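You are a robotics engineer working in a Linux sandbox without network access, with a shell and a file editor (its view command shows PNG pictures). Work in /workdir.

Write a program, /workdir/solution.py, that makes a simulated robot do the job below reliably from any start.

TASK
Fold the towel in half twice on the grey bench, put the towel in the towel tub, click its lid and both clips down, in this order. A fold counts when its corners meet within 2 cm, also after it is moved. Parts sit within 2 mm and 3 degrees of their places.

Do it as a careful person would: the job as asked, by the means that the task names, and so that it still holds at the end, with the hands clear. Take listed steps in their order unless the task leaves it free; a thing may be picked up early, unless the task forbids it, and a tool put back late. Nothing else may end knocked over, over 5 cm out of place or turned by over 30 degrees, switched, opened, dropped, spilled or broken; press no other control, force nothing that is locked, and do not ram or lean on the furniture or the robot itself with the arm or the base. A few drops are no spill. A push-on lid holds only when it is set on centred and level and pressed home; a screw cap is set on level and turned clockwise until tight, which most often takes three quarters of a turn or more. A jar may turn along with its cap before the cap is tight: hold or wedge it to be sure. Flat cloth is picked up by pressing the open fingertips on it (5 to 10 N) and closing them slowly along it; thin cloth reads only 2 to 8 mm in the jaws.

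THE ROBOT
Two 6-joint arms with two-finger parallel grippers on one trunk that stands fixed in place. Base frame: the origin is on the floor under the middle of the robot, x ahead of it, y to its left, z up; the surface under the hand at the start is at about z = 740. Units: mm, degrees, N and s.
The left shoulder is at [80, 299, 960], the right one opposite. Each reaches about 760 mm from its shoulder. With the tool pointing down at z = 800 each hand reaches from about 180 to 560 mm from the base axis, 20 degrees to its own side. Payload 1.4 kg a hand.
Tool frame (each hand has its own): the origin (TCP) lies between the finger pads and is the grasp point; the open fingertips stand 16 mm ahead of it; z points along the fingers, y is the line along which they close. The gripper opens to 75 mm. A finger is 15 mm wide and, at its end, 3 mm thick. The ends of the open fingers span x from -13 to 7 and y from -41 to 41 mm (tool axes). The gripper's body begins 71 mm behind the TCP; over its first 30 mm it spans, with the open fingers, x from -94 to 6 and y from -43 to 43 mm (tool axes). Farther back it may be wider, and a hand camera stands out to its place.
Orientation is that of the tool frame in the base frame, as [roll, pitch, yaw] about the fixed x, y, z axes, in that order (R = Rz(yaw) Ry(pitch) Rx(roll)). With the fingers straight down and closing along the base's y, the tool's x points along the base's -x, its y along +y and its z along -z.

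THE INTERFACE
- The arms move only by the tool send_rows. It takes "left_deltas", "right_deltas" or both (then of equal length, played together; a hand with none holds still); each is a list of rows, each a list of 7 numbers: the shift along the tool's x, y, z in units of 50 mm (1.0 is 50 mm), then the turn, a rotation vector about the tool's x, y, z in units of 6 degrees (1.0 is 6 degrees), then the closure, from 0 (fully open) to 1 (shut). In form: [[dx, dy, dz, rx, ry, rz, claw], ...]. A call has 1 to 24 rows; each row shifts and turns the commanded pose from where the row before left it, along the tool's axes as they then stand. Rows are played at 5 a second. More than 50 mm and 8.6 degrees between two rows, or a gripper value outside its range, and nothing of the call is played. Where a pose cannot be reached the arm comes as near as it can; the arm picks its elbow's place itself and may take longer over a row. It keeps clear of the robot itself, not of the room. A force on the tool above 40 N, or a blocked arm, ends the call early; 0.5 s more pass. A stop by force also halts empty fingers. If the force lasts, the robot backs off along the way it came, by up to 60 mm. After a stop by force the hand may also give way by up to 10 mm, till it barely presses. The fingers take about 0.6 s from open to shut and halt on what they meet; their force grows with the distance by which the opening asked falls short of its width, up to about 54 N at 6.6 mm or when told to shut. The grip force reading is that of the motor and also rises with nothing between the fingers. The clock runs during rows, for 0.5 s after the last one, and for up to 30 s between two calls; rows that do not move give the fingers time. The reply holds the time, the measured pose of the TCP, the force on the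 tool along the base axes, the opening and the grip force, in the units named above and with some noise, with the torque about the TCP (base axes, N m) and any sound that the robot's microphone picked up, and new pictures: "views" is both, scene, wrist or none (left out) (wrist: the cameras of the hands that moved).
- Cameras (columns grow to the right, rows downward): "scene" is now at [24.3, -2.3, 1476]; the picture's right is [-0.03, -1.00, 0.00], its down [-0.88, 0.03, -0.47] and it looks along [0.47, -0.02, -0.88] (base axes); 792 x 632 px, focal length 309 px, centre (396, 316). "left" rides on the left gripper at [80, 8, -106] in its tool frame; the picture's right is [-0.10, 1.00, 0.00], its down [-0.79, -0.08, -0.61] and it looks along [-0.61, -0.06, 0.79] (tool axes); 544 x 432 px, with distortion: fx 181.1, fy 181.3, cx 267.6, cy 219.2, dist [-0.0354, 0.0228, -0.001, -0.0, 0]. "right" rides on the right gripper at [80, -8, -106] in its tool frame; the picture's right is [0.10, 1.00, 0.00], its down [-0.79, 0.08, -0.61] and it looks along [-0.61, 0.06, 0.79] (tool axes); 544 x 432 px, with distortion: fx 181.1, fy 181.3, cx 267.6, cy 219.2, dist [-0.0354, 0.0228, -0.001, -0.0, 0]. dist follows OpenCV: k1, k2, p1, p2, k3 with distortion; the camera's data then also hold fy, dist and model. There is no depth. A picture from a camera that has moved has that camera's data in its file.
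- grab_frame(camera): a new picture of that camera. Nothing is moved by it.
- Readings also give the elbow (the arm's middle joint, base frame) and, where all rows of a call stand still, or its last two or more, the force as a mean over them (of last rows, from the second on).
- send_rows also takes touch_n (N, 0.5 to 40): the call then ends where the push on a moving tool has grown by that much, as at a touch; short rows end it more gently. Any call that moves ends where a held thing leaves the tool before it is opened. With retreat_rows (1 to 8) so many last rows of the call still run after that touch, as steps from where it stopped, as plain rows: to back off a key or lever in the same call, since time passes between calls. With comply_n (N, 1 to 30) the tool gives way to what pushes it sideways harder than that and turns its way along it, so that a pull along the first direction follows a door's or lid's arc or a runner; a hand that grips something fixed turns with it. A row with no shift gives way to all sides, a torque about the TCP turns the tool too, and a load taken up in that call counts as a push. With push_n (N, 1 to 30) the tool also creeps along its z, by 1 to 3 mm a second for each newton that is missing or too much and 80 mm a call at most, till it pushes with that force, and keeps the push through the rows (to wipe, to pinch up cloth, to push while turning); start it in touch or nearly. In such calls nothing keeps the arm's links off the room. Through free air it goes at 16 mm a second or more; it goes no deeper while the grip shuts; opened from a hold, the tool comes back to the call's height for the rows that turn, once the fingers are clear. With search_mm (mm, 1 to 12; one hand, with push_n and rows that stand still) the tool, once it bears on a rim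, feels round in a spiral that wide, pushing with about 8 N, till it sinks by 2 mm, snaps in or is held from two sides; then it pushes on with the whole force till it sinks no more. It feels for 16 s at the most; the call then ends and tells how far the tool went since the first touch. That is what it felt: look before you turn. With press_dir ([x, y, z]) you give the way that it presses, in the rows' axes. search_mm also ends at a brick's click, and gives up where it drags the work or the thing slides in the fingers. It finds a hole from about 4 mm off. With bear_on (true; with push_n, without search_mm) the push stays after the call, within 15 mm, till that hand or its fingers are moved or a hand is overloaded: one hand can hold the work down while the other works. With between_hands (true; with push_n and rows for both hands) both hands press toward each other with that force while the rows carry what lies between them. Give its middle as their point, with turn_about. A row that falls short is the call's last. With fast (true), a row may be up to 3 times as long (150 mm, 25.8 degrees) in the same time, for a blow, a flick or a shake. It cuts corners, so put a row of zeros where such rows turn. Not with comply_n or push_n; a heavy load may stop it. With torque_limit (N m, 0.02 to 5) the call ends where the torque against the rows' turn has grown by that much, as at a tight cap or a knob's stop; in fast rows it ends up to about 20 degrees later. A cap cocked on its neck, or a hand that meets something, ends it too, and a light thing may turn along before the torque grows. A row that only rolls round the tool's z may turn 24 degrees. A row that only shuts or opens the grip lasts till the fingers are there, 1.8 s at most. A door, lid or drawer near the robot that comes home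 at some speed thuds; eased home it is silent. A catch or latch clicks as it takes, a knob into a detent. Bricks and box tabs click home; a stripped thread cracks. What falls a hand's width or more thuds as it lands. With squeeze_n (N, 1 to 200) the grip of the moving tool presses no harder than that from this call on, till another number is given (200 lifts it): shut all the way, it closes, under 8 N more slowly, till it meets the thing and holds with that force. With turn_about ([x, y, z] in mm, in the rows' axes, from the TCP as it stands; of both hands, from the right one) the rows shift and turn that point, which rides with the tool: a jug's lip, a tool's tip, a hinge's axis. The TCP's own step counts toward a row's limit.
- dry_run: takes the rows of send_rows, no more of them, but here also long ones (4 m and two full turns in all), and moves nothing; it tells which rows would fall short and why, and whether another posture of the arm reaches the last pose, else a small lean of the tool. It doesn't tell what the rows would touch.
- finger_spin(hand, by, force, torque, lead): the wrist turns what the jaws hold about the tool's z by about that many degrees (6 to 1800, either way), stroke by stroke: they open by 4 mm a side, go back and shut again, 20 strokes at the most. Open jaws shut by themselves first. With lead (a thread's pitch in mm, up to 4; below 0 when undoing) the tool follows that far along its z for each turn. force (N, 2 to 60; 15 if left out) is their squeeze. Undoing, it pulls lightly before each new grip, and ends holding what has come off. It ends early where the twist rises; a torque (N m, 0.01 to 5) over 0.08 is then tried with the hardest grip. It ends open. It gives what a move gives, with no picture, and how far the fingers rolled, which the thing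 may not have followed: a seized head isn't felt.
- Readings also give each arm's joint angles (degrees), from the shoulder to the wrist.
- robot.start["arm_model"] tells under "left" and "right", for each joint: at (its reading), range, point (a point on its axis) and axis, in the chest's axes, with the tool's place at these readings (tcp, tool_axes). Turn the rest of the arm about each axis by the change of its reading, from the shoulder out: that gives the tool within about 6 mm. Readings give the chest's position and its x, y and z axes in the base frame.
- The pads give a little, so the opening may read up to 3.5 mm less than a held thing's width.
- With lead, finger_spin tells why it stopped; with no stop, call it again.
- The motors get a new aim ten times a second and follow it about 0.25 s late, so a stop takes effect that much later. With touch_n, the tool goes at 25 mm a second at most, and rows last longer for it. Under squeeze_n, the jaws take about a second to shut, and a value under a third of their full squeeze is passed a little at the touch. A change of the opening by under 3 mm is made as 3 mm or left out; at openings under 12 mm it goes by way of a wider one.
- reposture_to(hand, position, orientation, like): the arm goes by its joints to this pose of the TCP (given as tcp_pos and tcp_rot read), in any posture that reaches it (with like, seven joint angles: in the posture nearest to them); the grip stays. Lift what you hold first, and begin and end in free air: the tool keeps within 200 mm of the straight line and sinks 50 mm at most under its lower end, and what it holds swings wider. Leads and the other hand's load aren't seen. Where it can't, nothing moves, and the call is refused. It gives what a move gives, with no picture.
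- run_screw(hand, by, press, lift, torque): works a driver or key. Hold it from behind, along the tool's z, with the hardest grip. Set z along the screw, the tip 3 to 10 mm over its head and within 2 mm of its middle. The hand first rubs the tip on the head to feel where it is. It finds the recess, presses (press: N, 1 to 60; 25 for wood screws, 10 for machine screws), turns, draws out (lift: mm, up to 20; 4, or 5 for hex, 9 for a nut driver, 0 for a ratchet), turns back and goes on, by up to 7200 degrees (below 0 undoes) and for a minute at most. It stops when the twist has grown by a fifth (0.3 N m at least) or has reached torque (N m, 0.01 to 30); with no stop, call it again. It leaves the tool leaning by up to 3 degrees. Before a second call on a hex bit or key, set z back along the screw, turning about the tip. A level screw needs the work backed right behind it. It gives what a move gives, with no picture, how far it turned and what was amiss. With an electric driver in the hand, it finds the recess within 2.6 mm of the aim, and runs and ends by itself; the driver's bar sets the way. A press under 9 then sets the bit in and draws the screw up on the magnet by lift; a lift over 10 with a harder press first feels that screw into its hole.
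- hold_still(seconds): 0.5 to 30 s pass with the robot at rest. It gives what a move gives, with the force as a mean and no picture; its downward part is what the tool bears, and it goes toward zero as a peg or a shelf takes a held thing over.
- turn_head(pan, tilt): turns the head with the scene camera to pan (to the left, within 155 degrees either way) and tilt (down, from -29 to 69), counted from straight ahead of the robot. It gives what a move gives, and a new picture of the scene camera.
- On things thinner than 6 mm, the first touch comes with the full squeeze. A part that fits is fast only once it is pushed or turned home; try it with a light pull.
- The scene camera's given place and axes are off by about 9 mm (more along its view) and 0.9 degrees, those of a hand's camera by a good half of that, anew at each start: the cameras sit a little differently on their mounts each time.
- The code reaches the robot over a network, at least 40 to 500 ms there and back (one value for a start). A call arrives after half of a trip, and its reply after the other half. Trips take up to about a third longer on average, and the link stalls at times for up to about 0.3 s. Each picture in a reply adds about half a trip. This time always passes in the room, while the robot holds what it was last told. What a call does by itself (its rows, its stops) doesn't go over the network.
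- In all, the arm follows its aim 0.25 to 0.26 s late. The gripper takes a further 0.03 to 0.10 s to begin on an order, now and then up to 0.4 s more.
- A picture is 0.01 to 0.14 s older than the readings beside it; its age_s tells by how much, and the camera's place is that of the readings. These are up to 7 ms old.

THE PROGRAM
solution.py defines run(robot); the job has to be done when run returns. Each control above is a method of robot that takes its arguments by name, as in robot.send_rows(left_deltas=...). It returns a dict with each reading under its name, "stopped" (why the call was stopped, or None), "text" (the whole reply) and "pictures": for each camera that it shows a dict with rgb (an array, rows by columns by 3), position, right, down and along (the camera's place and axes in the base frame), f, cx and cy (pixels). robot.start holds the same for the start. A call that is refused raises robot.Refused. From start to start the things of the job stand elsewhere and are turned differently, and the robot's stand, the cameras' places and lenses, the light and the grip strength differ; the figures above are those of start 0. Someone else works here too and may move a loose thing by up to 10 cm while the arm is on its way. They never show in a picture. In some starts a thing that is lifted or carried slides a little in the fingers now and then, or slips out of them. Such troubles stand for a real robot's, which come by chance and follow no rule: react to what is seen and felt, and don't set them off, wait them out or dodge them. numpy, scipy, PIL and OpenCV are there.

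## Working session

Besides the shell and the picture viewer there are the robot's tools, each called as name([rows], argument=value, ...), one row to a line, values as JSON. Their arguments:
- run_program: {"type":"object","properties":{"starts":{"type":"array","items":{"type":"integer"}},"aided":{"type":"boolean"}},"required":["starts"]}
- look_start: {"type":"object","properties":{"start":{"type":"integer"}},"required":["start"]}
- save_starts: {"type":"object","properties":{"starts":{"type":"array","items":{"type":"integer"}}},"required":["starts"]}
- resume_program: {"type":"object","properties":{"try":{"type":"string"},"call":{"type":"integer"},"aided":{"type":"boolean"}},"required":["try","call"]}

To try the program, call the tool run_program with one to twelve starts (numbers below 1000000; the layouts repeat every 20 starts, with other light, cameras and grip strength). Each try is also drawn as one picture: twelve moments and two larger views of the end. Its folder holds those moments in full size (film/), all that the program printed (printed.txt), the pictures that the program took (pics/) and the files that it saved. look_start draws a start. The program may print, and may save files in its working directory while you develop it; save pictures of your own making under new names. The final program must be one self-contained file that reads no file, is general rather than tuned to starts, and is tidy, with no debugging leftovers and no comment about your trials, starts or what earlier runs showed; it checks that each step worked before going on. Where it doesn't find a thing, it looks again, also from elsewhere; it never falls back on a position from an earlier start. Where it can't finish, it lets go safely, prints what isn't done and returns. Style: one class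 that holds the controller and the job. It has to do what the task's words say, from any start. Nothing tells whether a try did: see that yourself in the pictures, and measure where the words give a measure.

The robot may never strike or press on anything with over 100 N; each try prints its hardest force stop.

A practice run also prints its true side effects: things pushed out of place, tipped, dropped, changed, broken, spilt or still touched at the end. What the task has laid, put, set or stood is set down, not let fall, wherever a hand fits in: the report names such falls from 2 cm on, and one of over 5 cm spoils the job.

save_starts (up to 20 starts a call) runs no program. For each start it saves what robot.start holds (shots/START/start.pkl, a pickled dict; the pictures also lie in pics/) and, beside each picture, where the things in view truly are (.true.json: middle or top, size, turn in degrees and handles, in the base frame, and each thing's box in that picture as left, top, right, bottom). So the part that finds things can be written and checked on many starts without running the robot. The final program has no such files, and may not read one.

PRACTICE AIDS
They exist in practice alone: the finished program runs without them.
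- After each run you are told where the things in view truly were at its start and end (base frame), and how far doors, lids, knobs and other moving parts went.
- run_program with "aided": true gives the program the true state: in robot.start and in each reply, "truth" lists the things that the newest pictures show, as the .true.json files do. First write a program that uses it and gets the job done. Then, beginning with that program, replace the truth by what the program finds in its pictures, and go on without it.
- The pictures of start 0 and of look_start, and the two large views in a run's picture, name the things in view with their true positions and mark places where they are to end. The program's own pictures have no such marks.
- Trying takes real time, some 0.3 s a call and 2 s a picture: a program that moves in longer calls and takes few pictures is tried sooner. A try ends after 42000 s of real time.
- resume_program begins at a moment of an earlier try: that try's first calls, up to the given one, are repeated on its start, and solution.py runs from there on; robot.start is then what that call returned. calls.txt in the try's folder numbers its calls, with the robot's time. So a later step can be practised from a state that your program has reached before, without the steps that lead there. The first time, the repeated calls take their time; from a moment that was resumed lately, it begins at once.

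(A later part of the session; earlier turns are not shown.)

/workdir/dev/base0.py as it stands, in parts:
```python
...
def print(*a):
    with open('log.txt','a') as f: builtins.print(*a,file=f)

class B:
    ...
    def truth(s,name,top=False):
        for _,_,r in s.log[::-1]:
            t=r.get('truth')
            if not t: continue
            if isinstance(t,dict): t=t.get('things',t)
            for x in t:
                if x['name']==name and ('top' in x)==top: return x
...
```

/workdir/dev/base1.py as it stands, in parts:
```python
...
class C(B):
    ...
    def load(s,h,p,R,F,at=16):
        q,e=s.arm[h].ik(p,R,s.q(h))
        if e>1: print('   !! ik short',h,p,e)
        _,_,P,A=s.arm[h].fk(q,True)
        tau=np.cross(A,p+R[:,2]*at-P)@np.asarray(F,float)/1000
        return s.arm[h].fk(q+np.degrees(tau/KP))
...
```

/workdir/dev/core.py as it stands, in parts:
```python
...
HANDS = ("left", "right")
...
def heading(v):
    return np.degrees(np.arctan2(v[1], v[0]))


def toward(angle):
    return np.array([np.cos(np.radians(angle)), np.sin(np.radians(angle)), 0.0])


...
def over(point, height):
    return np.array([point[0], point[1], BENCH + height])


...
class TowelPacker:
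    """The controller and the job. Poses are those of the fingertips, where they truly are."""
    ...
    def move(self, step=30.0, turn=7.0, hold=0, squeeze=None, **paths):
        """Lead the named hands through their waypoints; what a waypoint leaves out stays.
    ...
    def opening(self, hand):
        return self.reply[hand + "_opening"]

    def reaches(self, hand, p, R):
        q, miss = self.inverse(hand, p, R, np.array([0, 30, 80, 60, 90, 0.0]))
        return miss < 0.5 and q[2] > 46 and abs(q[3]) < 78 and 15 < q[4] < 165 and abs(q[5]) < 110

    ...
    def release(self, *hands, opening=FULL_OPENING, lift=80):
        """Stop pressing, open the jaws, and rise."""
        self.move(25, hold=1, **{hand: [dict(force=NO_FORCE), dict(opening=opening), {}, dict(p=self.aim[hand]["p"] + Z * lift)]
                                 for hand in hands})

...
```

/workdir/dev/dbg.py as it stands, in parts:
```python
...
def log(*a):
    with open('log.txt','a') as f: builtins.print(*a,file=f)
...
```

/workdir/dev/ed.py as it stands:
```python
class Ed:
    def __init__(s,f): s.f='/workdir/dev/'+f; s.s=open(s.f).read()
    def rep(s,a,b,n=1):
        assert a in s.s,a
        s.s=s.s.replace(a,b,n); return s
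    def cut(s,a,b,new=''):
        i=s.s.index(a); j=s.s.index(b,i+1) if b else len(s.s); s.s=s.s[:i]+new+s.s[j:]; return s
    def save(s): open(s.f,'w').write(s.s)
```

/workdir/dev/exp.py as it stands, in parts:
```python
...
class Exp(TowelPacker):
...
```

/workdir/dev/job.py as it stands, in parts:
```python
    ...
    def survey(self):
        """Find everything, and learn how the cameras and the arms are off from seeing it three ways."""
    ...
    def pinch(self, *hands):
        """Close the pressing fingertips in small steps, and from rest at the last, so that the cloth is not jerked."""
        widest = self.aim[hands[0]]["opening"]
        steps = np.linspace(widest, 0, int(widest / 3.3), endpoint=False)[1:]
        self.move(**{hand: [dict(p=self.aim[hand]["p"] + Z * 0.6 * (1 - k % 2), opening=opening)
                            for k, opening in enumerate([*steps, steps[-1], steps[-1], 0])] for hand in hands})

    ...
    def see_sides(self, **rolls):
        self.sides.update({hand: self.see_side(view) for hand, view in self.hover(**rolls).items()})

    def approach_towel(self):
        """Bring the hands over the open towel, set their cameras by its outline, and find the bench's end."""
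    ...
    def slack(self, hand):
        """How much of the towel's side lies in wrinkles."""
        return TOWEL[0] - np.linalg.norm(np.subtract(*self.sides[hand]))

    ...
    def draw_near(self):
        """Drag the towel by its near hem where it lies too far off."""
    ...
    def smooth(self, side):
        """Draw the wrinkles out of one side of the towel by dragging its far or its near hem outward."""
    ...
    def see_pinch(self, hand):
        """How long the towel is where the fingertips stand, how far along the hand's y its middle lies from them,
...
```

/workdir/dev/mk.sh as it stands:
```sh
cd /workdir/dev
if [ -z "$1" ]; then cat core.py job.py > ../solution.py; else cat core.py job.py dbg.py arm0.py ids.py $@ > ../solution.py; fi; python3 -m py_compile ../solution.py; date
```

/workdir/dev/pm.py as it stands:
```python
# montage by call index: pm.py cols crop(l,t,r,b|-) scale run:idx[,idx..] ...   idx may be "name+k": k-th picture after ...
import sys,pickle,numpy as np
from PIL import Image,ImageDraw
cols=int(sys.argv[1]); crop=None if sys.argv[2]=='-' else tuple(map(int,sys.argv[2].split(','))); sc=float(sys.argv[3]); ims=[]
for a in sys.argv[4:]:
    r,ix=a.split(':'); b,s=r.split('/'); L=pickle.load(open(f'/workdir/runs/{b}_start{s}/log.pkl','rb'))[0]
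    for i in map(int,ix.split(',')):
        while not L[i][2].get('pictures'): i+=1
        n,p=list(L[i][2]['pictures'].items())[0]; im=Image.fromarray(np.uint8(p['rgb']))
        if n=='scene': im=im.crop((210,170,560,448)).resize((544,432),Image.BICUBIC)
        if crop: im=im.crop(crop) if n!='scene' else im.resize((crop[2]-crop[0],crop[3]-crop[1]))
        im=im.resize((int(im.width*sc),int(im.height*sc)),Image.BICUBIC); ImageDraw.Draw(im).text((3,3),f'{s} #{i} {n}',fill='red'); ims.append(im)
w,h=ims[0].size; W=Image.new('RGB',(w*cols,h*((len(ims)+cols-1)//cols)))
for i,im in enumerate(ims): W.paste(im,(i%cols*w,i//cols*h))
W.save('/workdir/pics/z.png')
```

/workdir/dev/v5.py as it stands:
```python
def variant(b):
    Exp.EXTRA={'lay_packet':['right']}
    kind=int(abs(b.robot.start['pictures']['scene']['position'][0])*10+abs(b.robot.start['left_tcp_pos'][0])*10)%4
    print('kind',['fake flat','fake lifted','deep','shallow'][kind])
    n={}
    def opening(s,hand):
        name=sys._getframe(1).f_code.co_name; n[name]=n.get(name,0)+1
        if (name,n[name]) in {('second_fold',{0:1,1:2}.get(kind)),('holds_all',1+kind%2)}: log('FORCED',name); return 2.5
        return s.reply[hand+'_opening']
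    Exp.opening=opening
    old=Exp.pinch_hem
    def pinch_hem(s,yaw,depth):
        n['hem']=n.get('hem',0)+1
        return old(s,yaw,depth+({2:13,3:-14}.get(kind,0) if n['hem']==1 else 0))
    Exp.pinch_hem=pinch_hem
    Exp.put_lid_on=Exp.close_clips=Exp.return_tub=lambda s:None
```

```bash
cd /workdir/dev && grep -n "^PINCH\|^PLEAT" core_0*.py core_old.py | awk -F: '{print $1, $3}' | tr '\n' ';' | sed 's/core_/\n/g' | awk '{k=$1; $1=""; a[k]=a[k] $0} END{for(k in a) print k, a[k]}' | sort | cut -c1-200; cat dbg.py arm0.py ids.py | head -150; cat v6.py | head -40
```

```text
 
013.py  PINCH_INSET = {"left"; PINCH_OPENING = 40.0; PINCH_FORCE = 7.0;
017.py  PINCH_INSET = {"left"; PINCH_OPENING = 40.0; PINCH_FORCE = 7.0;
018.py  PINCH_INSET = 39.0; PINCH_OPENING = 40.0; PINCH_FORCE = 8.0;
019.py  PINCH_INSET = 39.0; PINCH_OPENING = 40.0; PINCH_FORCE = 8.0;
020.py  PINCH_INSET = 39.0; PINCH_OPENING = 40.0; PINCH_FORCE = 8.0;
025.py  PINCH_INSET = 39.0; PINCH_OPENING = 40.0; PINCH_FORCE = 8.0;
028.py  PINCH_INSET = 39.0; PINCH_OPENING = 40.0; PINCH_FORCE = 8.0;
029.py  PINCH_INSET = 39.0; PINCH_OPENING = 40.0; PINCH_FORCE = 8.0;
032.py  PINCH_INSET = 39.0; PINCH_OPENING = 40.0; PINCH_FORCE = 8.0;
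034.py  PINCH_INSET = 39.0; PINCH_OPENING = 40.0; PINCH_FORCE = 8.0; PLEAT = 1.5;
035.py  PINCH_INSET = 39.0; PINCH_LEAD = {"left"; PINCH_OPENING = 40.0; PINCH_FORCE = 8.0; PLEAT = 1.5;
042.py  PINCH_INSET = 39.0; PINCH_OPENING = 39.0; PINCH_SKEW = 10.0 # makes up for the way the towel's halves shear apart as they hang; PINCH_FORCE = 8.0; PLEAT = 1.5;
047.py  PINCH_INSET = 39.0; PINCH_OPENING = 39.0; PINCH_SKEW = 10.0 # makes up for the way the towel's halves shear apart as they hang; PINCH_FORCE = 8.0; PLEAT = 1.5;
048.py  PINCH_INSET = 39.0; PINCH_OPENING = 39.0; PINCH_SKEW = 10.0 # makes up for the way the towel's halves shear apart as they hang; PINCH_FORCE = 8.0; PLEAT = 1.5;
052.py  PINCH_INSET = 39.0; PINCH_OPENING = 39.0; PINCH_SKEW = 10.0 # makes up for the way the towel's halves shear apart as they hang; PINCH_FORCE = 8.0; PLEAT = 1.5;
053.py  PINCH_INSET = 39.0; PINCH_OPENING = 39.0; PINCH_SKEW = 10.0 # makes up for the way the towel's halves shear apart as they hang; PINCH_FORCE = 8.0; PLEAT = 1.5;


import pickle,time,builtins,traceback,sys
np.set_printoptions(precision=1,suppress=True,linewidth=200)
def log(*a):
    with open('log.txt','a') as f: builtins.print(*a,file=f)
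def print(*a): log('PRINT',*a); builtins.print(*a)
def short(v):
    if isinstance(v,dict): return v.get('name') or '{'+' '.join(k+':'+short(x) for k,x in v.items())+'}'
    if isinstance(v,(tuple,list)): return '('+' '.join(map(short,v))+')'
    if isinstance(v,np.ndarray): return short(v.tolist()) if v.size<13 else 'arr'
    if isinstance(v,(float,np.floating)): return '%.2f'%v if abs(v)<1 else '%.1f'%v if abs(v)<30 else '%.0f'%v
    return str(v)
class Rec:
    def __init__(s,r): s.r=r; s.start=dict(r.start); s.start.setdefault('arm_model',ARM0); s.Refused=r.Refused; s.log=[('start',{},s.start)]; s.truth={}; s.note(s.start)
    def note(s,r):
        for x in r.get('truth') or []: s.truth[x['name']]=x
    def __getattr__(s,n):
        def f(**k):
            r=getattr(s.r,n)(**k); s.log.append((n,k,r)); s.note(r)
            e=[l[:150].replace('; the commanded pose is now the measured one','').replace(', approached as far as the arm can','') for l in r['text'].split('\n') if not l.startswith(('left_','right_','chest','t:','head','stops so')) and 'joints allow' not in l]
            if any(e) and n!='grab_frame': log('   >>',len(s.log)-1,e)
            return r
        return f
class Exp(TowelPacker):
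    EXTRA={}
    def __init__(s,robot):
        super().__init__(Rec(robot)); s.t0=time.time(); s.snaps={}; s.last={}
    def tell(s):
        T=s.robot.truth; o={}
        if 'towel' in T:
            c=np.array(T['towel']['own_corners']); d=lambda i,j:int(np.linalg.norm(c[i]-c[j]))
            o['tw']='d %d %d %d %d x%d c0%s c3%s top %d'%(d(0,1),d(3,2),d(0,3),d(1,2),max(d(0,2),d(1,3)),short(c[0]),short(c[3]),T['towel']['top_z'])
        if 'towel tub' in T: t=T['towel tub']; o['tub']='tub'+short(t['centre']+[t['yaw'],t['tilt']])
        if all(k in T for k in('towel tub','blue tub lid','left tub clip','right tub clip')):
            l,a,c=[T[k] for k in('blue tub lid','left tub clip','right tub clip')]; m=(np.array(a['pivot'])+c['pivot'])/2; r=m-[*t['centre'][:2],799]
            o['lid']=('lid-tub'+short([*r,wrapped(l['yaw']-t['yaw'],180),l['tilt']]) if np.linalg.norm(r)<60 else 'lid'+short([*m,l['yaw'],l['tilt']]))+' clips %.0f %.0f'%(a['now'],c['now'])
        out=[v for k,v in o.items() if s.last.get(k)!=v]; s.last=o; return ' '.join(out)
    def move(s,*a,**k):
        r=super().move(*a,**k); f=sys._getframe(1); hs=[h for h in HANDS if h in k]
        while f.f_code.co_name in('travel','g','carry_hems'): f=f.f_back
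        name=f.f_code.co_name
        for c in s.EXTRA.get(name,()): s.robot.grab_frame(camera=c)
        s.snaps[len(s.robot.log)-1]=pickle.dumps({k:v for k,v in s.__dict__.items() if k not in('robot','reply','snaps','tracing','t0','last')})
        log('#%d t%.0f r%.0f %s'%(len(s.robot.log)-1,s.reply['t'],time.time()-s.t0,name),'' if r else 'LOST',*['%s%s e%.0f o%.1f'%(h[0],short(s.pose(h)[0]-Z*740),np.linalg.norm(s.pose(h)[0]-s.aim[h]['p']),s.opening(h)) for h in hs],'|',s.tell())
        return r
def wrap(n,show):
    def g(s,*a,**k):
        r=getattr(TowelPacker,n)(s,*a,**k); log('   ',n,show(s,a,r)); return r
    setattr(Exp,n,g)
wrap('refine',lambda s,a,r:short((a[0],a[1],r))+''.join(short(s.state[s.slots[t]]) for t in a[1] if t!='towel'))
wrap('see_pinch',lambda s,a,r:short((a[0],r,s.opening(a[0]))))
wrap('see_side',lambda s,a,r:short((a[0],np.linalg.norm(r[0]-r[1]))))
wrap('find_bench_end',lambda s,a,r:short(s.bench))
wrap('see_folded',lambda s,a,r:short(s.hems))
_box=box_round
def box_round(o):
    r=_box(o); log('    box',short(r)); return r
wrap('take_hems',lambda s,a,r:short(r))
wrap('take_packet',lambda s,a,r:short((s.drape,s.hem_tilt)))
def run(robot):
    b=Exp(robot)
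    try:
        variant(b); b.run()
        if b.robot.truth: b.robot.grab_frame(camera='scene'); b.last={}; log('END',b.tell())
    except Exception as e: log(traceback.format_exc()); print('CRASH',repr(e)[:200])
    finally: b.save()
Exp.save=lambda s:pickle.dump((s.robot.log,s.snaps),open('log.pkl','wb'))
ARM0={'left': {'at': [3.81, 12.58, 0.0, 93.81, 73.62, 90.27, 3.88], 'range': [[-148.0, 173.0], [-88.0, 118.0], [0.0, 0.0], [2.0, 175.0], [-88.0, 88.0], [2.0, 178.0], [-118.0, 118.0]], 'point': [[60.0, 300.0, -40.9], [80.0, 298.6, 0.0], [80.0, 298.6, 0.0], [137.3, 294.8, 257.7], [388.7, 278.1, 246.1], [428.1, 275.5, 172.1], [388.7, 278.2, 136.8]], 'axis': [[0.0, 0.0, -1.0], [0.0665, 0.9978, 0.0], [0.0, 0.0, 0.0], [0.0665, 0.9978, 0.0], [0.0665, 0.9978, 0.0], [0.9978, -0.0665, -0.0001], [-0.0002, -0.0047, 1.0]], 'slides': [False, False, False, False, False, False, False], 'tcp': [344.8, 278.8, 5.8], 'tool_axes': [[-1.0, -0.0012, -0.0002], [-0.0012, 1.0, 0.0047], [0.0002, 0.0047, -1.0]]}, 'right': {'at': [45.26, 19.82, 0.0, 77.68, 82.53, 90.19, 45.24], 'range': [[-148.0, 173.0], [-88.0, 118.0], [0.0, 0.0], [2.0, 175.0], [-88.0, 88.0], [2.0, 178.0], [-118.0, 118.0]], 'point': [[60.0, -300.0, -40.9], [74.1, -285.8, 0.0], [74.1, -285.8, 0.0], [137.1, -222.2, 248.4], [313.5, -44.1, 275.9], [341.3, -16.1, 201.8], [313.6, -44.2, 166.6]], 'axis': [[0.0, 0.0, 1.0], [-0.7104, 0.7038, 0.0], [0.0, 0.0, 0.0], [-0.7104, 0.7038, 0.0], [-0.7104, 0.7038, 0.0], [-0.7038, -0.7104, 0.0005], [0.002, -0.0027, -1.0]], 'slides': [False, False, False, False, False, False, False], 'tcp': [269.8, -44.6, 35.5], 'tool_axes': [[-1.0, -0.0004, -0.002], [-0.0004, 1.0, -0.0027], [0.002, -0.0027, -1.0]]}}
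IDS={0: (308.7, -1.9, 62.0), 1: (300.4, 10.0, 61.9), 2: (336.1, -10.4, 62.8), 3: (397.2, -3.1, 58.6), 4: (374.3, -1.0, 61.4), 5: (409.0, 12.5, 59.0), 6: (330.5, -3.6, 61.2), 7: (323.9, -2.3, 61.1), 8: (393.3, 3.1, 62.2), 9: (394.7, 15.6, 59.4), 10: (325.4, -9.7, 64.4), 11: (297.8, 2.9, 58.8), 12: (380.7, 2.7, 62.4), 13: (406.9, 15.9, 60.5), 14: (343.1, -0.1, 58.6), 15: (297.8, -6.9, 60.7), 16: (392.1, 3.2, 61.5), 17: (367.0, -3.6, 59.9), 18: (355.5, 21.2, 60.1), 19: (320.7, -6.5, 61.1), 20: (326.7, 8.2, 61.8), 21: (301.7, 14.5, 64.0), 22: (404.8, -7.6, 63.2), 23: (346.7, 1.3, 57.1), 24: (391.6, -7.0, 63.0), 25: (333.9, 16.2, 59.8), 26: (398.2, -5.0, 61.7), 27: (335.5, -0.5, 61.0), 28: (402.8, 6.6, 61.5), 29: (303.1, 10.9, 58.7), 30: (339.1, -10.8, 63.5), 31: (296.1, 2.1, 54.4), 32: (332.7, 8.4, 61.8), 33: (298.8, 13.0, 60.3), 34: (371.1, 0.1, 58.7), 35: (410.0, -3.5, 57.8), 36: (371.4, 8.9, 62.4), 37: (366.1, -11.6, 64.8), 38: (316.5, 14.8, 60.7), 39: (339.0, -3.4, 61.0)}
def which(b):
    r=b.robot.start; return min(IDS,key=lambda s:np.abs(np.subtract(IDS[s],(r["pictures"]["scene"]["f"],*r["head pan, tilt"]))).sum())
def variant(b):
    global BOTH_LAYERS,LONGEST_FLAP,HEM_DEPTH
    BOTH_LAYERS,LONGEST_FLAP=1.0,99
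    HEM_DEPTH+={0:-12,1:-6,2:6,4:13,5:-12,6:-6,7:6,8:13,10:-6,13:13,16:-12,19:0}[which(b)]
    print('depth',HEM_DEPTH)
    Exp.EXTRA={'second_fold':['right']}
    Exp.put_lid_on=Exp.close_clips=Exp.return_tub=lambda s:None
```

```bash
cd /workdir/dev && python3 pm.py 4 110,90,434,330 1.25 048/202:18,19 048/203:18,19 053/244:16,17,18 053/242:18,19 053/253:16,25,51,84,113,143,173; grep -n "pinch  " ../runs/048_start203/log.txt ../runs/053_start244/log.txt | cut -c1-100
```

```text
../runs/048_start203/log.txt:28:#18 t41 r67 pinch  l(410 -70 1.4) e3 o2.0 r(410 -344 1.6) e4 o0.0 | 
../runs/048_start203/log.txt:39:#26 t56 r113 pinch  r(410 -337 1.4) e2 o2.0 | d 261 256 357 357 x442
../runs/053_start244/log.txt:23:#15 t36 r69 pinch  l(420 -22.5 0.92) e1 o2.0 r(429 -300 2.7) e2 o1.8
../runs/053_start244/log.txt:52:#39 t85 r178 pinch  l(408 -14.6 1.4) e3 o1.9 r(427 -297 2.6) e1 o1.8
```

View /workdir/pics/z.png

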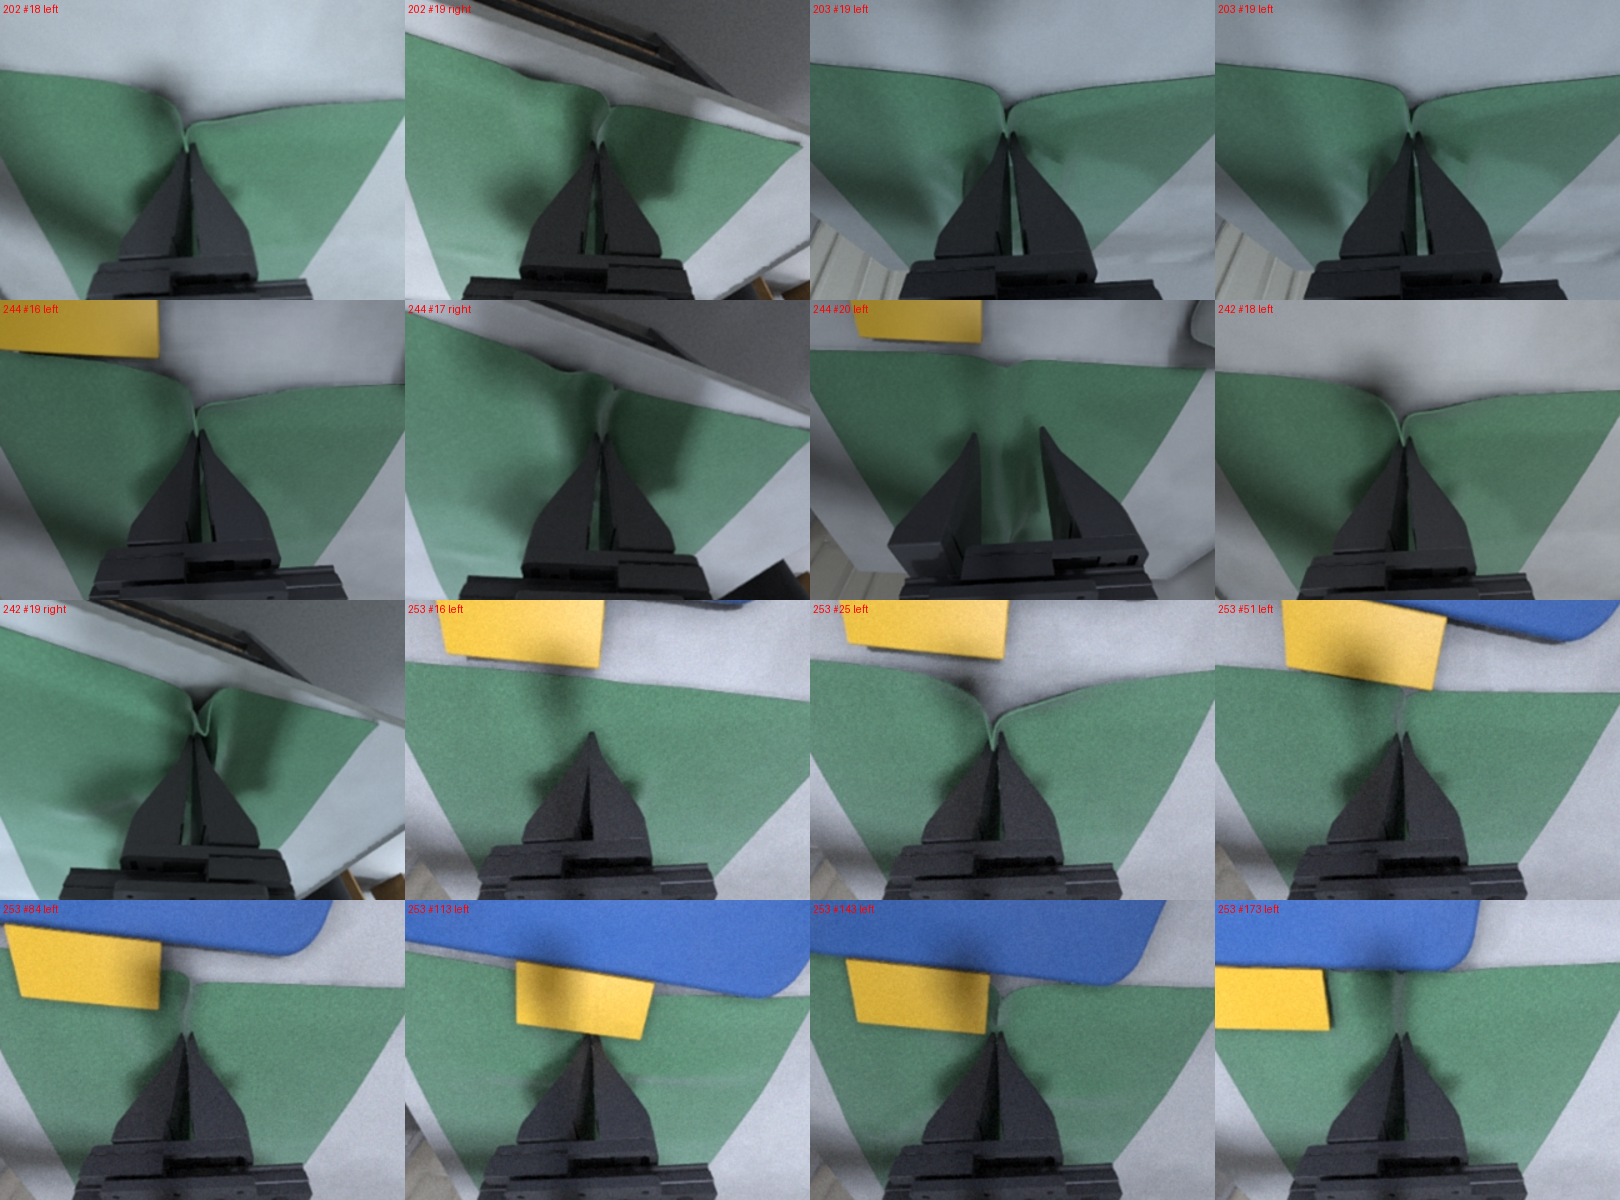

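```bash
cd /workdir/dev && grep -n "^PINCH_INSET" core_013.py core_017.py; cat v2.py v3.py v4.py v5.py | cut -c1-220 | head -90; cat t_taut.py | head -30; python3 - <<'EOF'
import pickle
L=pickle.load(open('/workdir/runs/053_start240/log.pkl','rb'))[0]
print([x for x in L[0][2]['truth'] if x['name']=='towel'])
EOF
```

```text
core_013.py:48:PINCH_INSET = {"left": 30.0, "right": 40.0}
core_017.py:48:PINCH_INSET = {"left": 30.0, "right": 40.0}
def variant(b):
    global SLIDE_FORCE,PACKET_SQUEEZE,SWEEP,OVERHANG
    Exp.EXTRA={'take_packet':['right'],'lay_packet':['right'],'fold_strip':['right'],'slide_packet':['right']}
    A,B,C=(0,16,30),(8,20,0),(8,22,15)
    SWEEP,SLIDE_FORCE,PACKET_SQUEEZE,OVERHANG={1:(B,4,5,18),3:(C,2,12,18),4:(A,7,5,18),5:(B,7,200,18),6:(C,4,3,22),8:(A,2,12,22),9:(B,2,5,22),10:(C,7,200,22),11:(B,4,12,18),14:(C,4,5,22)}[which(b)]
    def stop(s): raise RuntimeError('enough')
    Exp.put_lid_on=stop; Exp.give_up=lambda s:0
def trials(s):
    rng=np.random.default_rng(which(s)+100); s.survey()
    corners=corners_of(s.see_towel(s.tracing[0]),0)
    C={'right':corners[:2],'left':corners[[3,2]]}
    def frame(): 
        m={h:over(C[h].mean(0),1) for h in HANDS}; return m,heading(m['left']-m['right'])-90
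    def look(first=False):
        m,yaw=frame()
        s.travel(**{h:{**s.waypoint(h,m[h]+toward(yaw-90*SIDE[h])*42+Z*50,yaw-90*SIDE[h]),'opening':40} for h in HANDS})
        V={h:s.view(h) for h in HANDS}
        if first: [s.refine(v,('towel',),(25,15,8,4,2),.15) for v in V.values()]
        for h in HANDS: C[h]=see(V[h],yaw)
        return {h:np.linalg.norm(C[h][0]-C[h][1]) for h in HANDS}
    def see(v,yaw):
        c=corners_of(s.outlines(v,'green',2)[0] if 0 else s.see_towel(v),yaw); return c[:2] if v['name']=='right' else c[[3,2]]
    def dd():
        c=np.array(s.robot.truth['towel']['own_corners']); return {'left':np.linalg.norm(c[3]-c[2]),'right':np.linalg.norm(c[0]-c[1])}
    for n in range(7):
        if time.time()-s.t0>1700: break
        w=look(n==0)
        for k in range(2):
            d=dd(); h=min(HANDS,key=d.get); log('W',short(w),short(d))
            if d[h]>290: break
            m,yaw=frame(); out=toward(yaw)*(1 if (m['left']+m['right'])[0]/2<420 else -1)
            p=m[h]+out*115+toward(yaw-90*SIDE[h])*(110 if n==0 else 65); R=s.attitude(h,[p+out*50+Z*50,p+Z*70],yaw)
            s.travel(**{h:dict(p=p+Z*70,R=R,opening=75)})
            s.move(12,**{h:[dict(p=p+Z*10),dict(p=p),dict(force=-Z*3),dict(force=out*2.5-Z*3),dict(p=p+out*32),dict(force=NO_FORCE),dict(p=p+out*32+Z*30)]})
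            for x in HANDS: C[x]=C[x]+out*20
            w=look()
        m,yaw=frame(); d0=dd(); off=rng.choice([0,-4])
        F={h:dict(inset=rng.choice([30,39,48,57]),force=rng.choice([6,11]),op=rng.choice([33,40])) for h in HANDS}
        P={h:m[h]+toward(yaw-90*SIDE[h])*F[h]['inset']+toward(yaw)*off for h in HANDS}
        s.move(15,**{h:[{**s.waypoint(h,p+Z*12,yaw-90*SIDE[h]),'opening':F[h]['op']},dict(p=p+Z*5),dict(p=p),dict(force=-Z*F[h]['force'])] for h,p in P.items()})
        pre={h:(see(s.view(h),yaw)-s.pose(h)[0])@turned(Z*yaw) for h in HANDS}; fz={h:s.reply[h+'_wrist_force'][2] for h in HANDS}
        s.move(**{h:[dict(p=p+Z*0.6*(1-k%2),opening=o) for k,o in enumerate(np.linspace(F[h]['op'],0,6)[1:])] for h,p in P.items()})
        for h in HANDS:
            q=(see(s.view(h),yaw)-s.pose(h)[0])@turned(Z*yaw)
            log('TRIAL',n,h,*F[h].values(),off,'%.0f %.0f'%(d0[h],dd()[h]),'%.0f %.0f'%tuple(np.linalg.norm(q[:,:2],axis=1)),s.opening(h),'%.1f %.1f %.0f'%(-pre[h][:,0].mean(),abs(pre[h][:,1].mean()),np.ptp(pre[h][:,0]))
        s.release(*HANDS,opening=55,lift=50)
def variant(b): Exp.run=trials
def trials(s):
    rng=np.random.default_rng(which(s)+100); s.survey()
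    corners=corners_of(s.see_towel(s.tracing[0]),0)
    C={'right':corners[:2],'left':corners[[3,2]]}
    def frame(): 
        m={h:over(C[h].mean(0),1) for h in HANDS}; return m,heading(m['left']-m['right'])-90
    def look(first=False):
        m,yaw=frame()
        s.travel(**{h:{**s.waypoint(h,m[h]+toward(yaw-90*SIDE[h])*42+Z*50,yaw-90*SIDE[h]),'opening':40} for h in HANDS})
        V={h:s.view(h) for h in HANDS}
        if first: [s.refine(v,('towel',),(25,15,8,4,2),.15) for v in V.values()]
        for h in HANDS: C[h]=see(V[h],yaw)
        return {h:np.linalg.norm(C[h][0]-C[h][1]) for h in HANDS}
    def see(v,yaw):
        c=corners_of(s.outlines(v,'green',2)[0] if 0 else s.see_towel(v),yaw); return c[:2] if v['name']=='right' else c[[3,2]]
    def dd():
        c=np.array(s.robot.truth['towel']['own_corners']); return {'left':np.linalg.norm(c[3]-c[2]),'right':np.linalg.norm(c[0]-c[1])}
    for n in range(8):
        if time.time()-s.t0>1700: break
        w=look(n==0)
        for k in range(2):
            d=dd(); h=min(HANDS,key=d.get); log('W',short(w),short(d))
            if d[h]>289: break
            m,yaw=frame(); out=toward(yaw)*(1 if (m['left']+m['right'])[0]/2<420 else -1)
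            p=m[h]+out*115+toward(yaw-90*SIDE[h])*(110 if n==0 else 100); R=s.attitude(h,[p+out*50+Z*50,p+Z*70],yaw)
            s.travel(**{h:dict(p=p+Z*70,R=R,opening=75)})
            s.move(12,**{h:[dict(p=p+Z*10),dict(p=p),dict(force=-Z*3),dict(force=out*2.5-Z*3),dict(p=p+out*32),dict(force=NO_FORCE),dict(p=p+out*32+Z*30)]})
            for x in HANDS: C[x]=C[x]+out*20
            w=look()
        m,yaw=frame(); d0=dd(); op,st,roll,lead=[(40,8,0,0),(26,4.4,0,0),(36,7.2,2.5,0),(36,7.2,-2.5,0),(36,3.6,0,0),(26,8.7,0,0),(36,7.2,0,1),(20,5,0,0)][n]
        P={h:m[h]+toward(yaw-90*SIDE[h])*39 for h in HANDS}
        s.move(15,**{h:[dict(p=p+Z*12,R=turned(toward(yaw+90)*roll)@s.attitude(h,[p],yaw-90*SIDE[h]),opening=op),dict(p=p+Z*5),dict(p=p),dict(force=-Z*8)] for h,p in P.items()})
        def rr(): return {h:(see(s.view(h),yaw)-s.pose(h)[0])@turned(Z*yaw) for h in HANDS}
        H=[rr()]; O=np.linspace(op,0,round(op/st)+1); i0=len(s.robot.log)
        for k in range(1,len(O)+lead):
            s.move(**{h:dict(p=p+Z*0.6*(k%2),opening=O[min(len(O)-1,k-lead*(h=='right'))]) for h,p in P.items()})
            if st>7 or k%2==0 or k==len(O)-1: H.append(rr())
        for h in HANDS:
            log('TRIAL',n,i0,h[0],(op,st,roll,lead),'%.0f>%.0f'%(d0[h],dd()[h]),s.opening(h),*['%.0f/%.0f'%tuple(np.linalg.norm(q[h][:,:2],axis=1)) for q in H])
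        s.release(*HANDS,opening=55,lift=50)
def variant(b): Exp.run=trials
def variant(b):
    Exp.EXTRA={'lay_packet':['right']}

def report(s,tag):
    t=s.robot.truth['towel']; c=s.place_of(np.array(t['own_corners'])); h=s.place_of(s.pose('right')[0])
    print(tag,'hand',short(h),'y',short(c[:,1]),'x',short(c[:,0]),'out %.1f top %d'%((c[0,1]+c[1,1]-c[2,1]-c[3,1])/2,t['top_z']-740))
def trial(s):
    x=s.place_of(s.aim['right']['p'])[0]; depth=23
    outline=s.place_of(s.see_towel(s.view("right"))); g=outline[:,1].max()-depth-10
    way=lambda *P:s.hem_way(*[(x,g+a,h,r) for a,h,r in P])
    s.carry_hems(way((-14, 42, -30), (-5, 24, -26), (0, 13, -25)),hold=1); report(s,0)
    for a in range(5,46,5):
        s.carry_hems(way((a,13,-25)),hold=1); report(s,a)
    s.view('right')
[{'name': 'towel', 'centre': [389.0, -105.0, 742.0], 'corners': [[538.0, 70.0, 741.0], [243.0, 71.0, 741.0], [247.0, -282.0, 743.0], [527.0, -281.0, 741.0]], 'top_z': 764.0, 'own_corners': [[247.0, -282.0, 743.0], [527.0, -281.0, 741.0], [538.0, 70.0, 741.0], [243.0, 71.0, 741.0]], 'lies_open': 0.95}]
```

```bash
cd /workdir/dev && python3 p2.py 20 | cut -c1-150; grep -n "notch" job_029.py job_034.py | head
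```

```text
left 1 {'ok': 121, 'gather': 5, 'notch': 14, 'empty': 8, 'off': 1}
left 0 {'ok': 31, 'empty': 6, 'gather': 1, 'off': 4, 'notch': 9}
right 1 {'ok': 138, 'notch': 2, 'gather': 3, 'empty': 6}
right 0 {'ok': 42, 'gather': 1, 'empty': 3, 'notch': 5}
left empty before 294 2.0 3.8 after 231 12.5 36 o1.4 027_start2 16
left empty before 292 0.0 4.7 after 280 11.0 4 o0.0 028_start80 17
left empty before 291 2.5 4.6 after 289 8.5 -1 o0.0 028_start96 16
left empty before 295 -1.5 2.8 after 259 0.5 16 o1.3 032_start107 15
left empty before 297 -1.5 2.3 after 289 10.5 -0 o0.0 034_start107 15
left empty before 291 -0.9 3.5 after 287 13.1 -5 o0.0 042_start168 17
left empty before 299 -1.1 4.9 after 290 -13.0 5 o0.0 048_start209 19
left empty before 296 1.0 4.3 after 289 16.0 -1 o0.0 053_start253 15
left gather before 289 -2.5 5.3 after 236 -10.0 14 o2.2 020_start49 17
left gather before 292 2.0 4.3 after 237 9.5 27 o2.0 025_start68 15
left gather before 290 -1.0 5.4 after 238 2.0 20 o2.0 029_start89 17
left gather before 291 -0.5 5.6 after 239 0.5 19 o2.0 032_start111 17
left gather before 292 0.8 2.8 after 220 10.6 24 o1.8 042_start172 17
left notch before 290 -2.0 5.6 after 249 3.5 19 o1.8 025_start69 15
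left notch before 281 -0.5 -3.3 after 254 3.0 26 o1.8 032_start117 18
left notch before 292 2.0 4.3 after 263 -0.5 24 o1.8 034_start132 16
left notch before 287 0.2 3.8 after 251 -1.7 20 o2.0 042_start163 18
left notch before 292 0.2 2.8 after 256 -1.3 24 o1.8 042_start171 19
left notch before 288 -1.2 -4.0 after 249 -3.6 23 o1.9 042_start177 17
left notch before 298 0.7 3.3 after 260 -1.4 17 o1.9 047_start187 17
left notch before 299 0.8 4.5 after 261 -0.7 28 o2.1 048_start202 17
left notch before 293 0.5 5.3 after 261 0.5 24 o2.0 048_start203 18
left notch before 298 1.1 4.7 after 261 1.1 14 o1.8 048_start205 21
left notch before 296 0.5 3.5 after 264 -1.7 28 o1.8 052_start230 17
left notch before 298 0.2 3.6 after 264 -2.1 32 o1.8 052_start234 15
left notch before 299 0.6 4.0 after 263 -2.0 25 o1.8 053_start242 17
left notch before 298 1.0 5.0 after 262 -0.8 23 o2.0 053_start244 15
left off before 292 2.0 4.6 after 265 13.5 9 o6.2 027_start4 15
right empty before 297 -0.5 3.6 after 277 -11.5 15 o0.0 034_start123 18
right empty before 297 0.5 2.6 after 265 -18.4 8 o1.2 042_start171 19
right empty before 295 -0.0 3.4 after 245 -12.5 21 o1.3 047_start182 17
right empty before 294 0.3 3.4 after 286 -12.0 -3 o0.0 048_start203 18
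right empty before 296 -0.8 2.9 after 277 -7.9 16 o0.6 052_start222 18
right empty before 295 -0.1 3.4 after 254 -14.1 17 o1.3 053_start242 17
right gather before 297 2.5 4.4 after 243 10.5 12 o2.0 029_start92 17
right gather before 296 2.0 3.4 after 245 7.5 11 o2.0 034_start132 16
right gather before 282 0.4 1.0 after 228 -6.9 29 o1.8 042_start166 21
right notch before 297 1.5 3.1 after 255 2.5 32 o1.8 025_start72 18
right notch before 293 -0.3 2.7 after 258 1.6 25 o1.9 053_start250 15
left ok [[290.0, 293.0, 299.0], [-1.5, 0.4, 2.0], [3.3, 4.3, 5.3], [256.0, 258.0, 263.0], [-1.0, 0.5, 1.6], [3.9, 8.1, 10.7]]
right ok [[294.0, 295.0, 297.0], [-0.6, 0.6, 2.0], [2.4, 3.3, 4.0], [259.0, 263.0, 265.0], [-1.0, 0.5, 2.0], [4.6, 6.0, 8.4]]
job_029.py:229:        and how deep a notch it has there."""
job_029.py:263:                a, b, notch = self.see_pinch(hand)
job_029.py:264:                if self.opening(hand) < EMPTY or a + b < shortest or abs(a - b) > 11 or notch > 19:
job_034.py:218:        and how deep a notch it has there."""
job_034.py:252:                a, b, notch = self.see_pinch(hand)
job_034.py:253:                if self.opening(hand) < PLEAT or a + b < shortest or abs(a - b) > 11 or notch > 13 + attempt:
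```

```bash
cd /workdir/dev && cat > w1.py <<'EOF'
INS={'left':39.,'right':39.}
def pinch_place(s,hand):
    middle=s.sides[hand].mean(0); inward=heading(np.mean(list(s.sides.values()),(0,1))-middle)
    return over(middle+toward(inward)*INS[hand],1),inward
def trials(s):
    rng=np.random.default_rng(int(s.robot.start['pictures']['scene']['f']*100)); s.survey(); s.approach_towel(); s.draw_near()
    rolls=dict(left=-0.6,right=0.0)
    def dd():
        c=np.array(s.robot.truth['towel']['own_corners']); return {'left':np.linalg.norm(c[3]-c[2]),'right':np.linalg.norm(c[0]-c[1])}
    for n in range(10):
        if time.time()-s.t0>1300: break
        for _ in range(3):
            side=max(HANDS,key=s.slack)
            if s.slack(side)>9: s.smooth(side); s.see_sides(**rolls)
        for h in HANDS: INS[h]=float(rng.choice([17,24,31,39]))
        L=s.press_midline(*HANDS); d0=dd(); s.pinch(*HANDS); i0=len(s.robot.log)
        r={h:s.see_pinch(h) for h in HANDS}; o={h:s.opening(h) for h in HANDS}; d1=dd(); wide=int(rng.choice([42,54]))
        s.move(**{h:[dict(p=s.aim[h]['p']+Z*0.6*(1-k%2),opening=w) for k,w in enumerate(np.arange(6,wide+1,6))]+[{}] for h in HANDS})
        s.release(*HANDS,opening=wide,lift=50); INS.update(left=39,right=39); s.see_sides(**rolls)
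        for h in HANDS: log('TRIAL',n,i0,h,s.ins[h] if 0 else '%.0f'%s.used[h],wide,'%.0f %.0f %.0f'%(d0[h],d1[h],dd()[h]),'%.0f %.0f %.1f %.1f %.1f'%(L[h],*r[h],o[h]))
def press_midline(s,*h):
    s.used=dict(INS); return TowelPacker.press_midline(s,*h)
def variant(b): Exp.run=trials; Exp.pinch_place=pinch_place; Exp.press_midline=press_midline
EOF
python3 - <<'EOF'
from ed import Ed
Ed('core.py').rep("abs(q[5]) < 110","abs(q[5]) < 114").save()
EOF
sh mk.sh w1.py; cat smoke2.py | head -20
```

```text
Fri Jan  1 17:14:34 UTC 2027
# run the built solution.py against a kinematic fake that serves recorded pictures; stops after a few calls
import sys,os,pickle,numpy as np
sys.path.insert(0,'/workdir/dev'); from off import load
os.makedirs('/tmp/sm',exist_ok=True); os.chdir('/tmp/sm'); os.system('rm -f log.txt')
L=pickle.load(open('/workdir/runs/047_start199/log.pkl','rb'))[0]
class R:
    class Refused(Exception): pass
    start=L[0][2]; i=0
    def __getattr__(s,n):
        def f(**k):
            s.i+=1
            if s.i>12 or L[s.i][0]!=n: raise KeyboardInterrupt(f'smoke ok up to call {s.i}')
            return L[s.i][2]
        return f
S=load('/workdir/solution.py')
if len(sys.argv)>1: S.which=lambda b:int(sys.argv[1])
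try: S.run(R())
except KeyboardInterrupt as e: print(e)
```

```bash
cd /workdir/dev && python3 smoke2.py; cat /tmp/sm/log.txt | tail -5 | cut -c1-200
```

```text
smoke ok up to call 13
#8 t24 r1 drag_towel  r(372 -331 69) e2 o75.0 | 
#9 t29 r1 hover  l(371 -57 53) e3 o39.1 r(390 -332 53) e2 o39.5 | 
    see_side (left 290)
    see_side (right 296)
#12 t33 r1 press  l(382 -61 0.92) e23 o39.1 r(401 -334 1.7) e11 o39.5 | 
```

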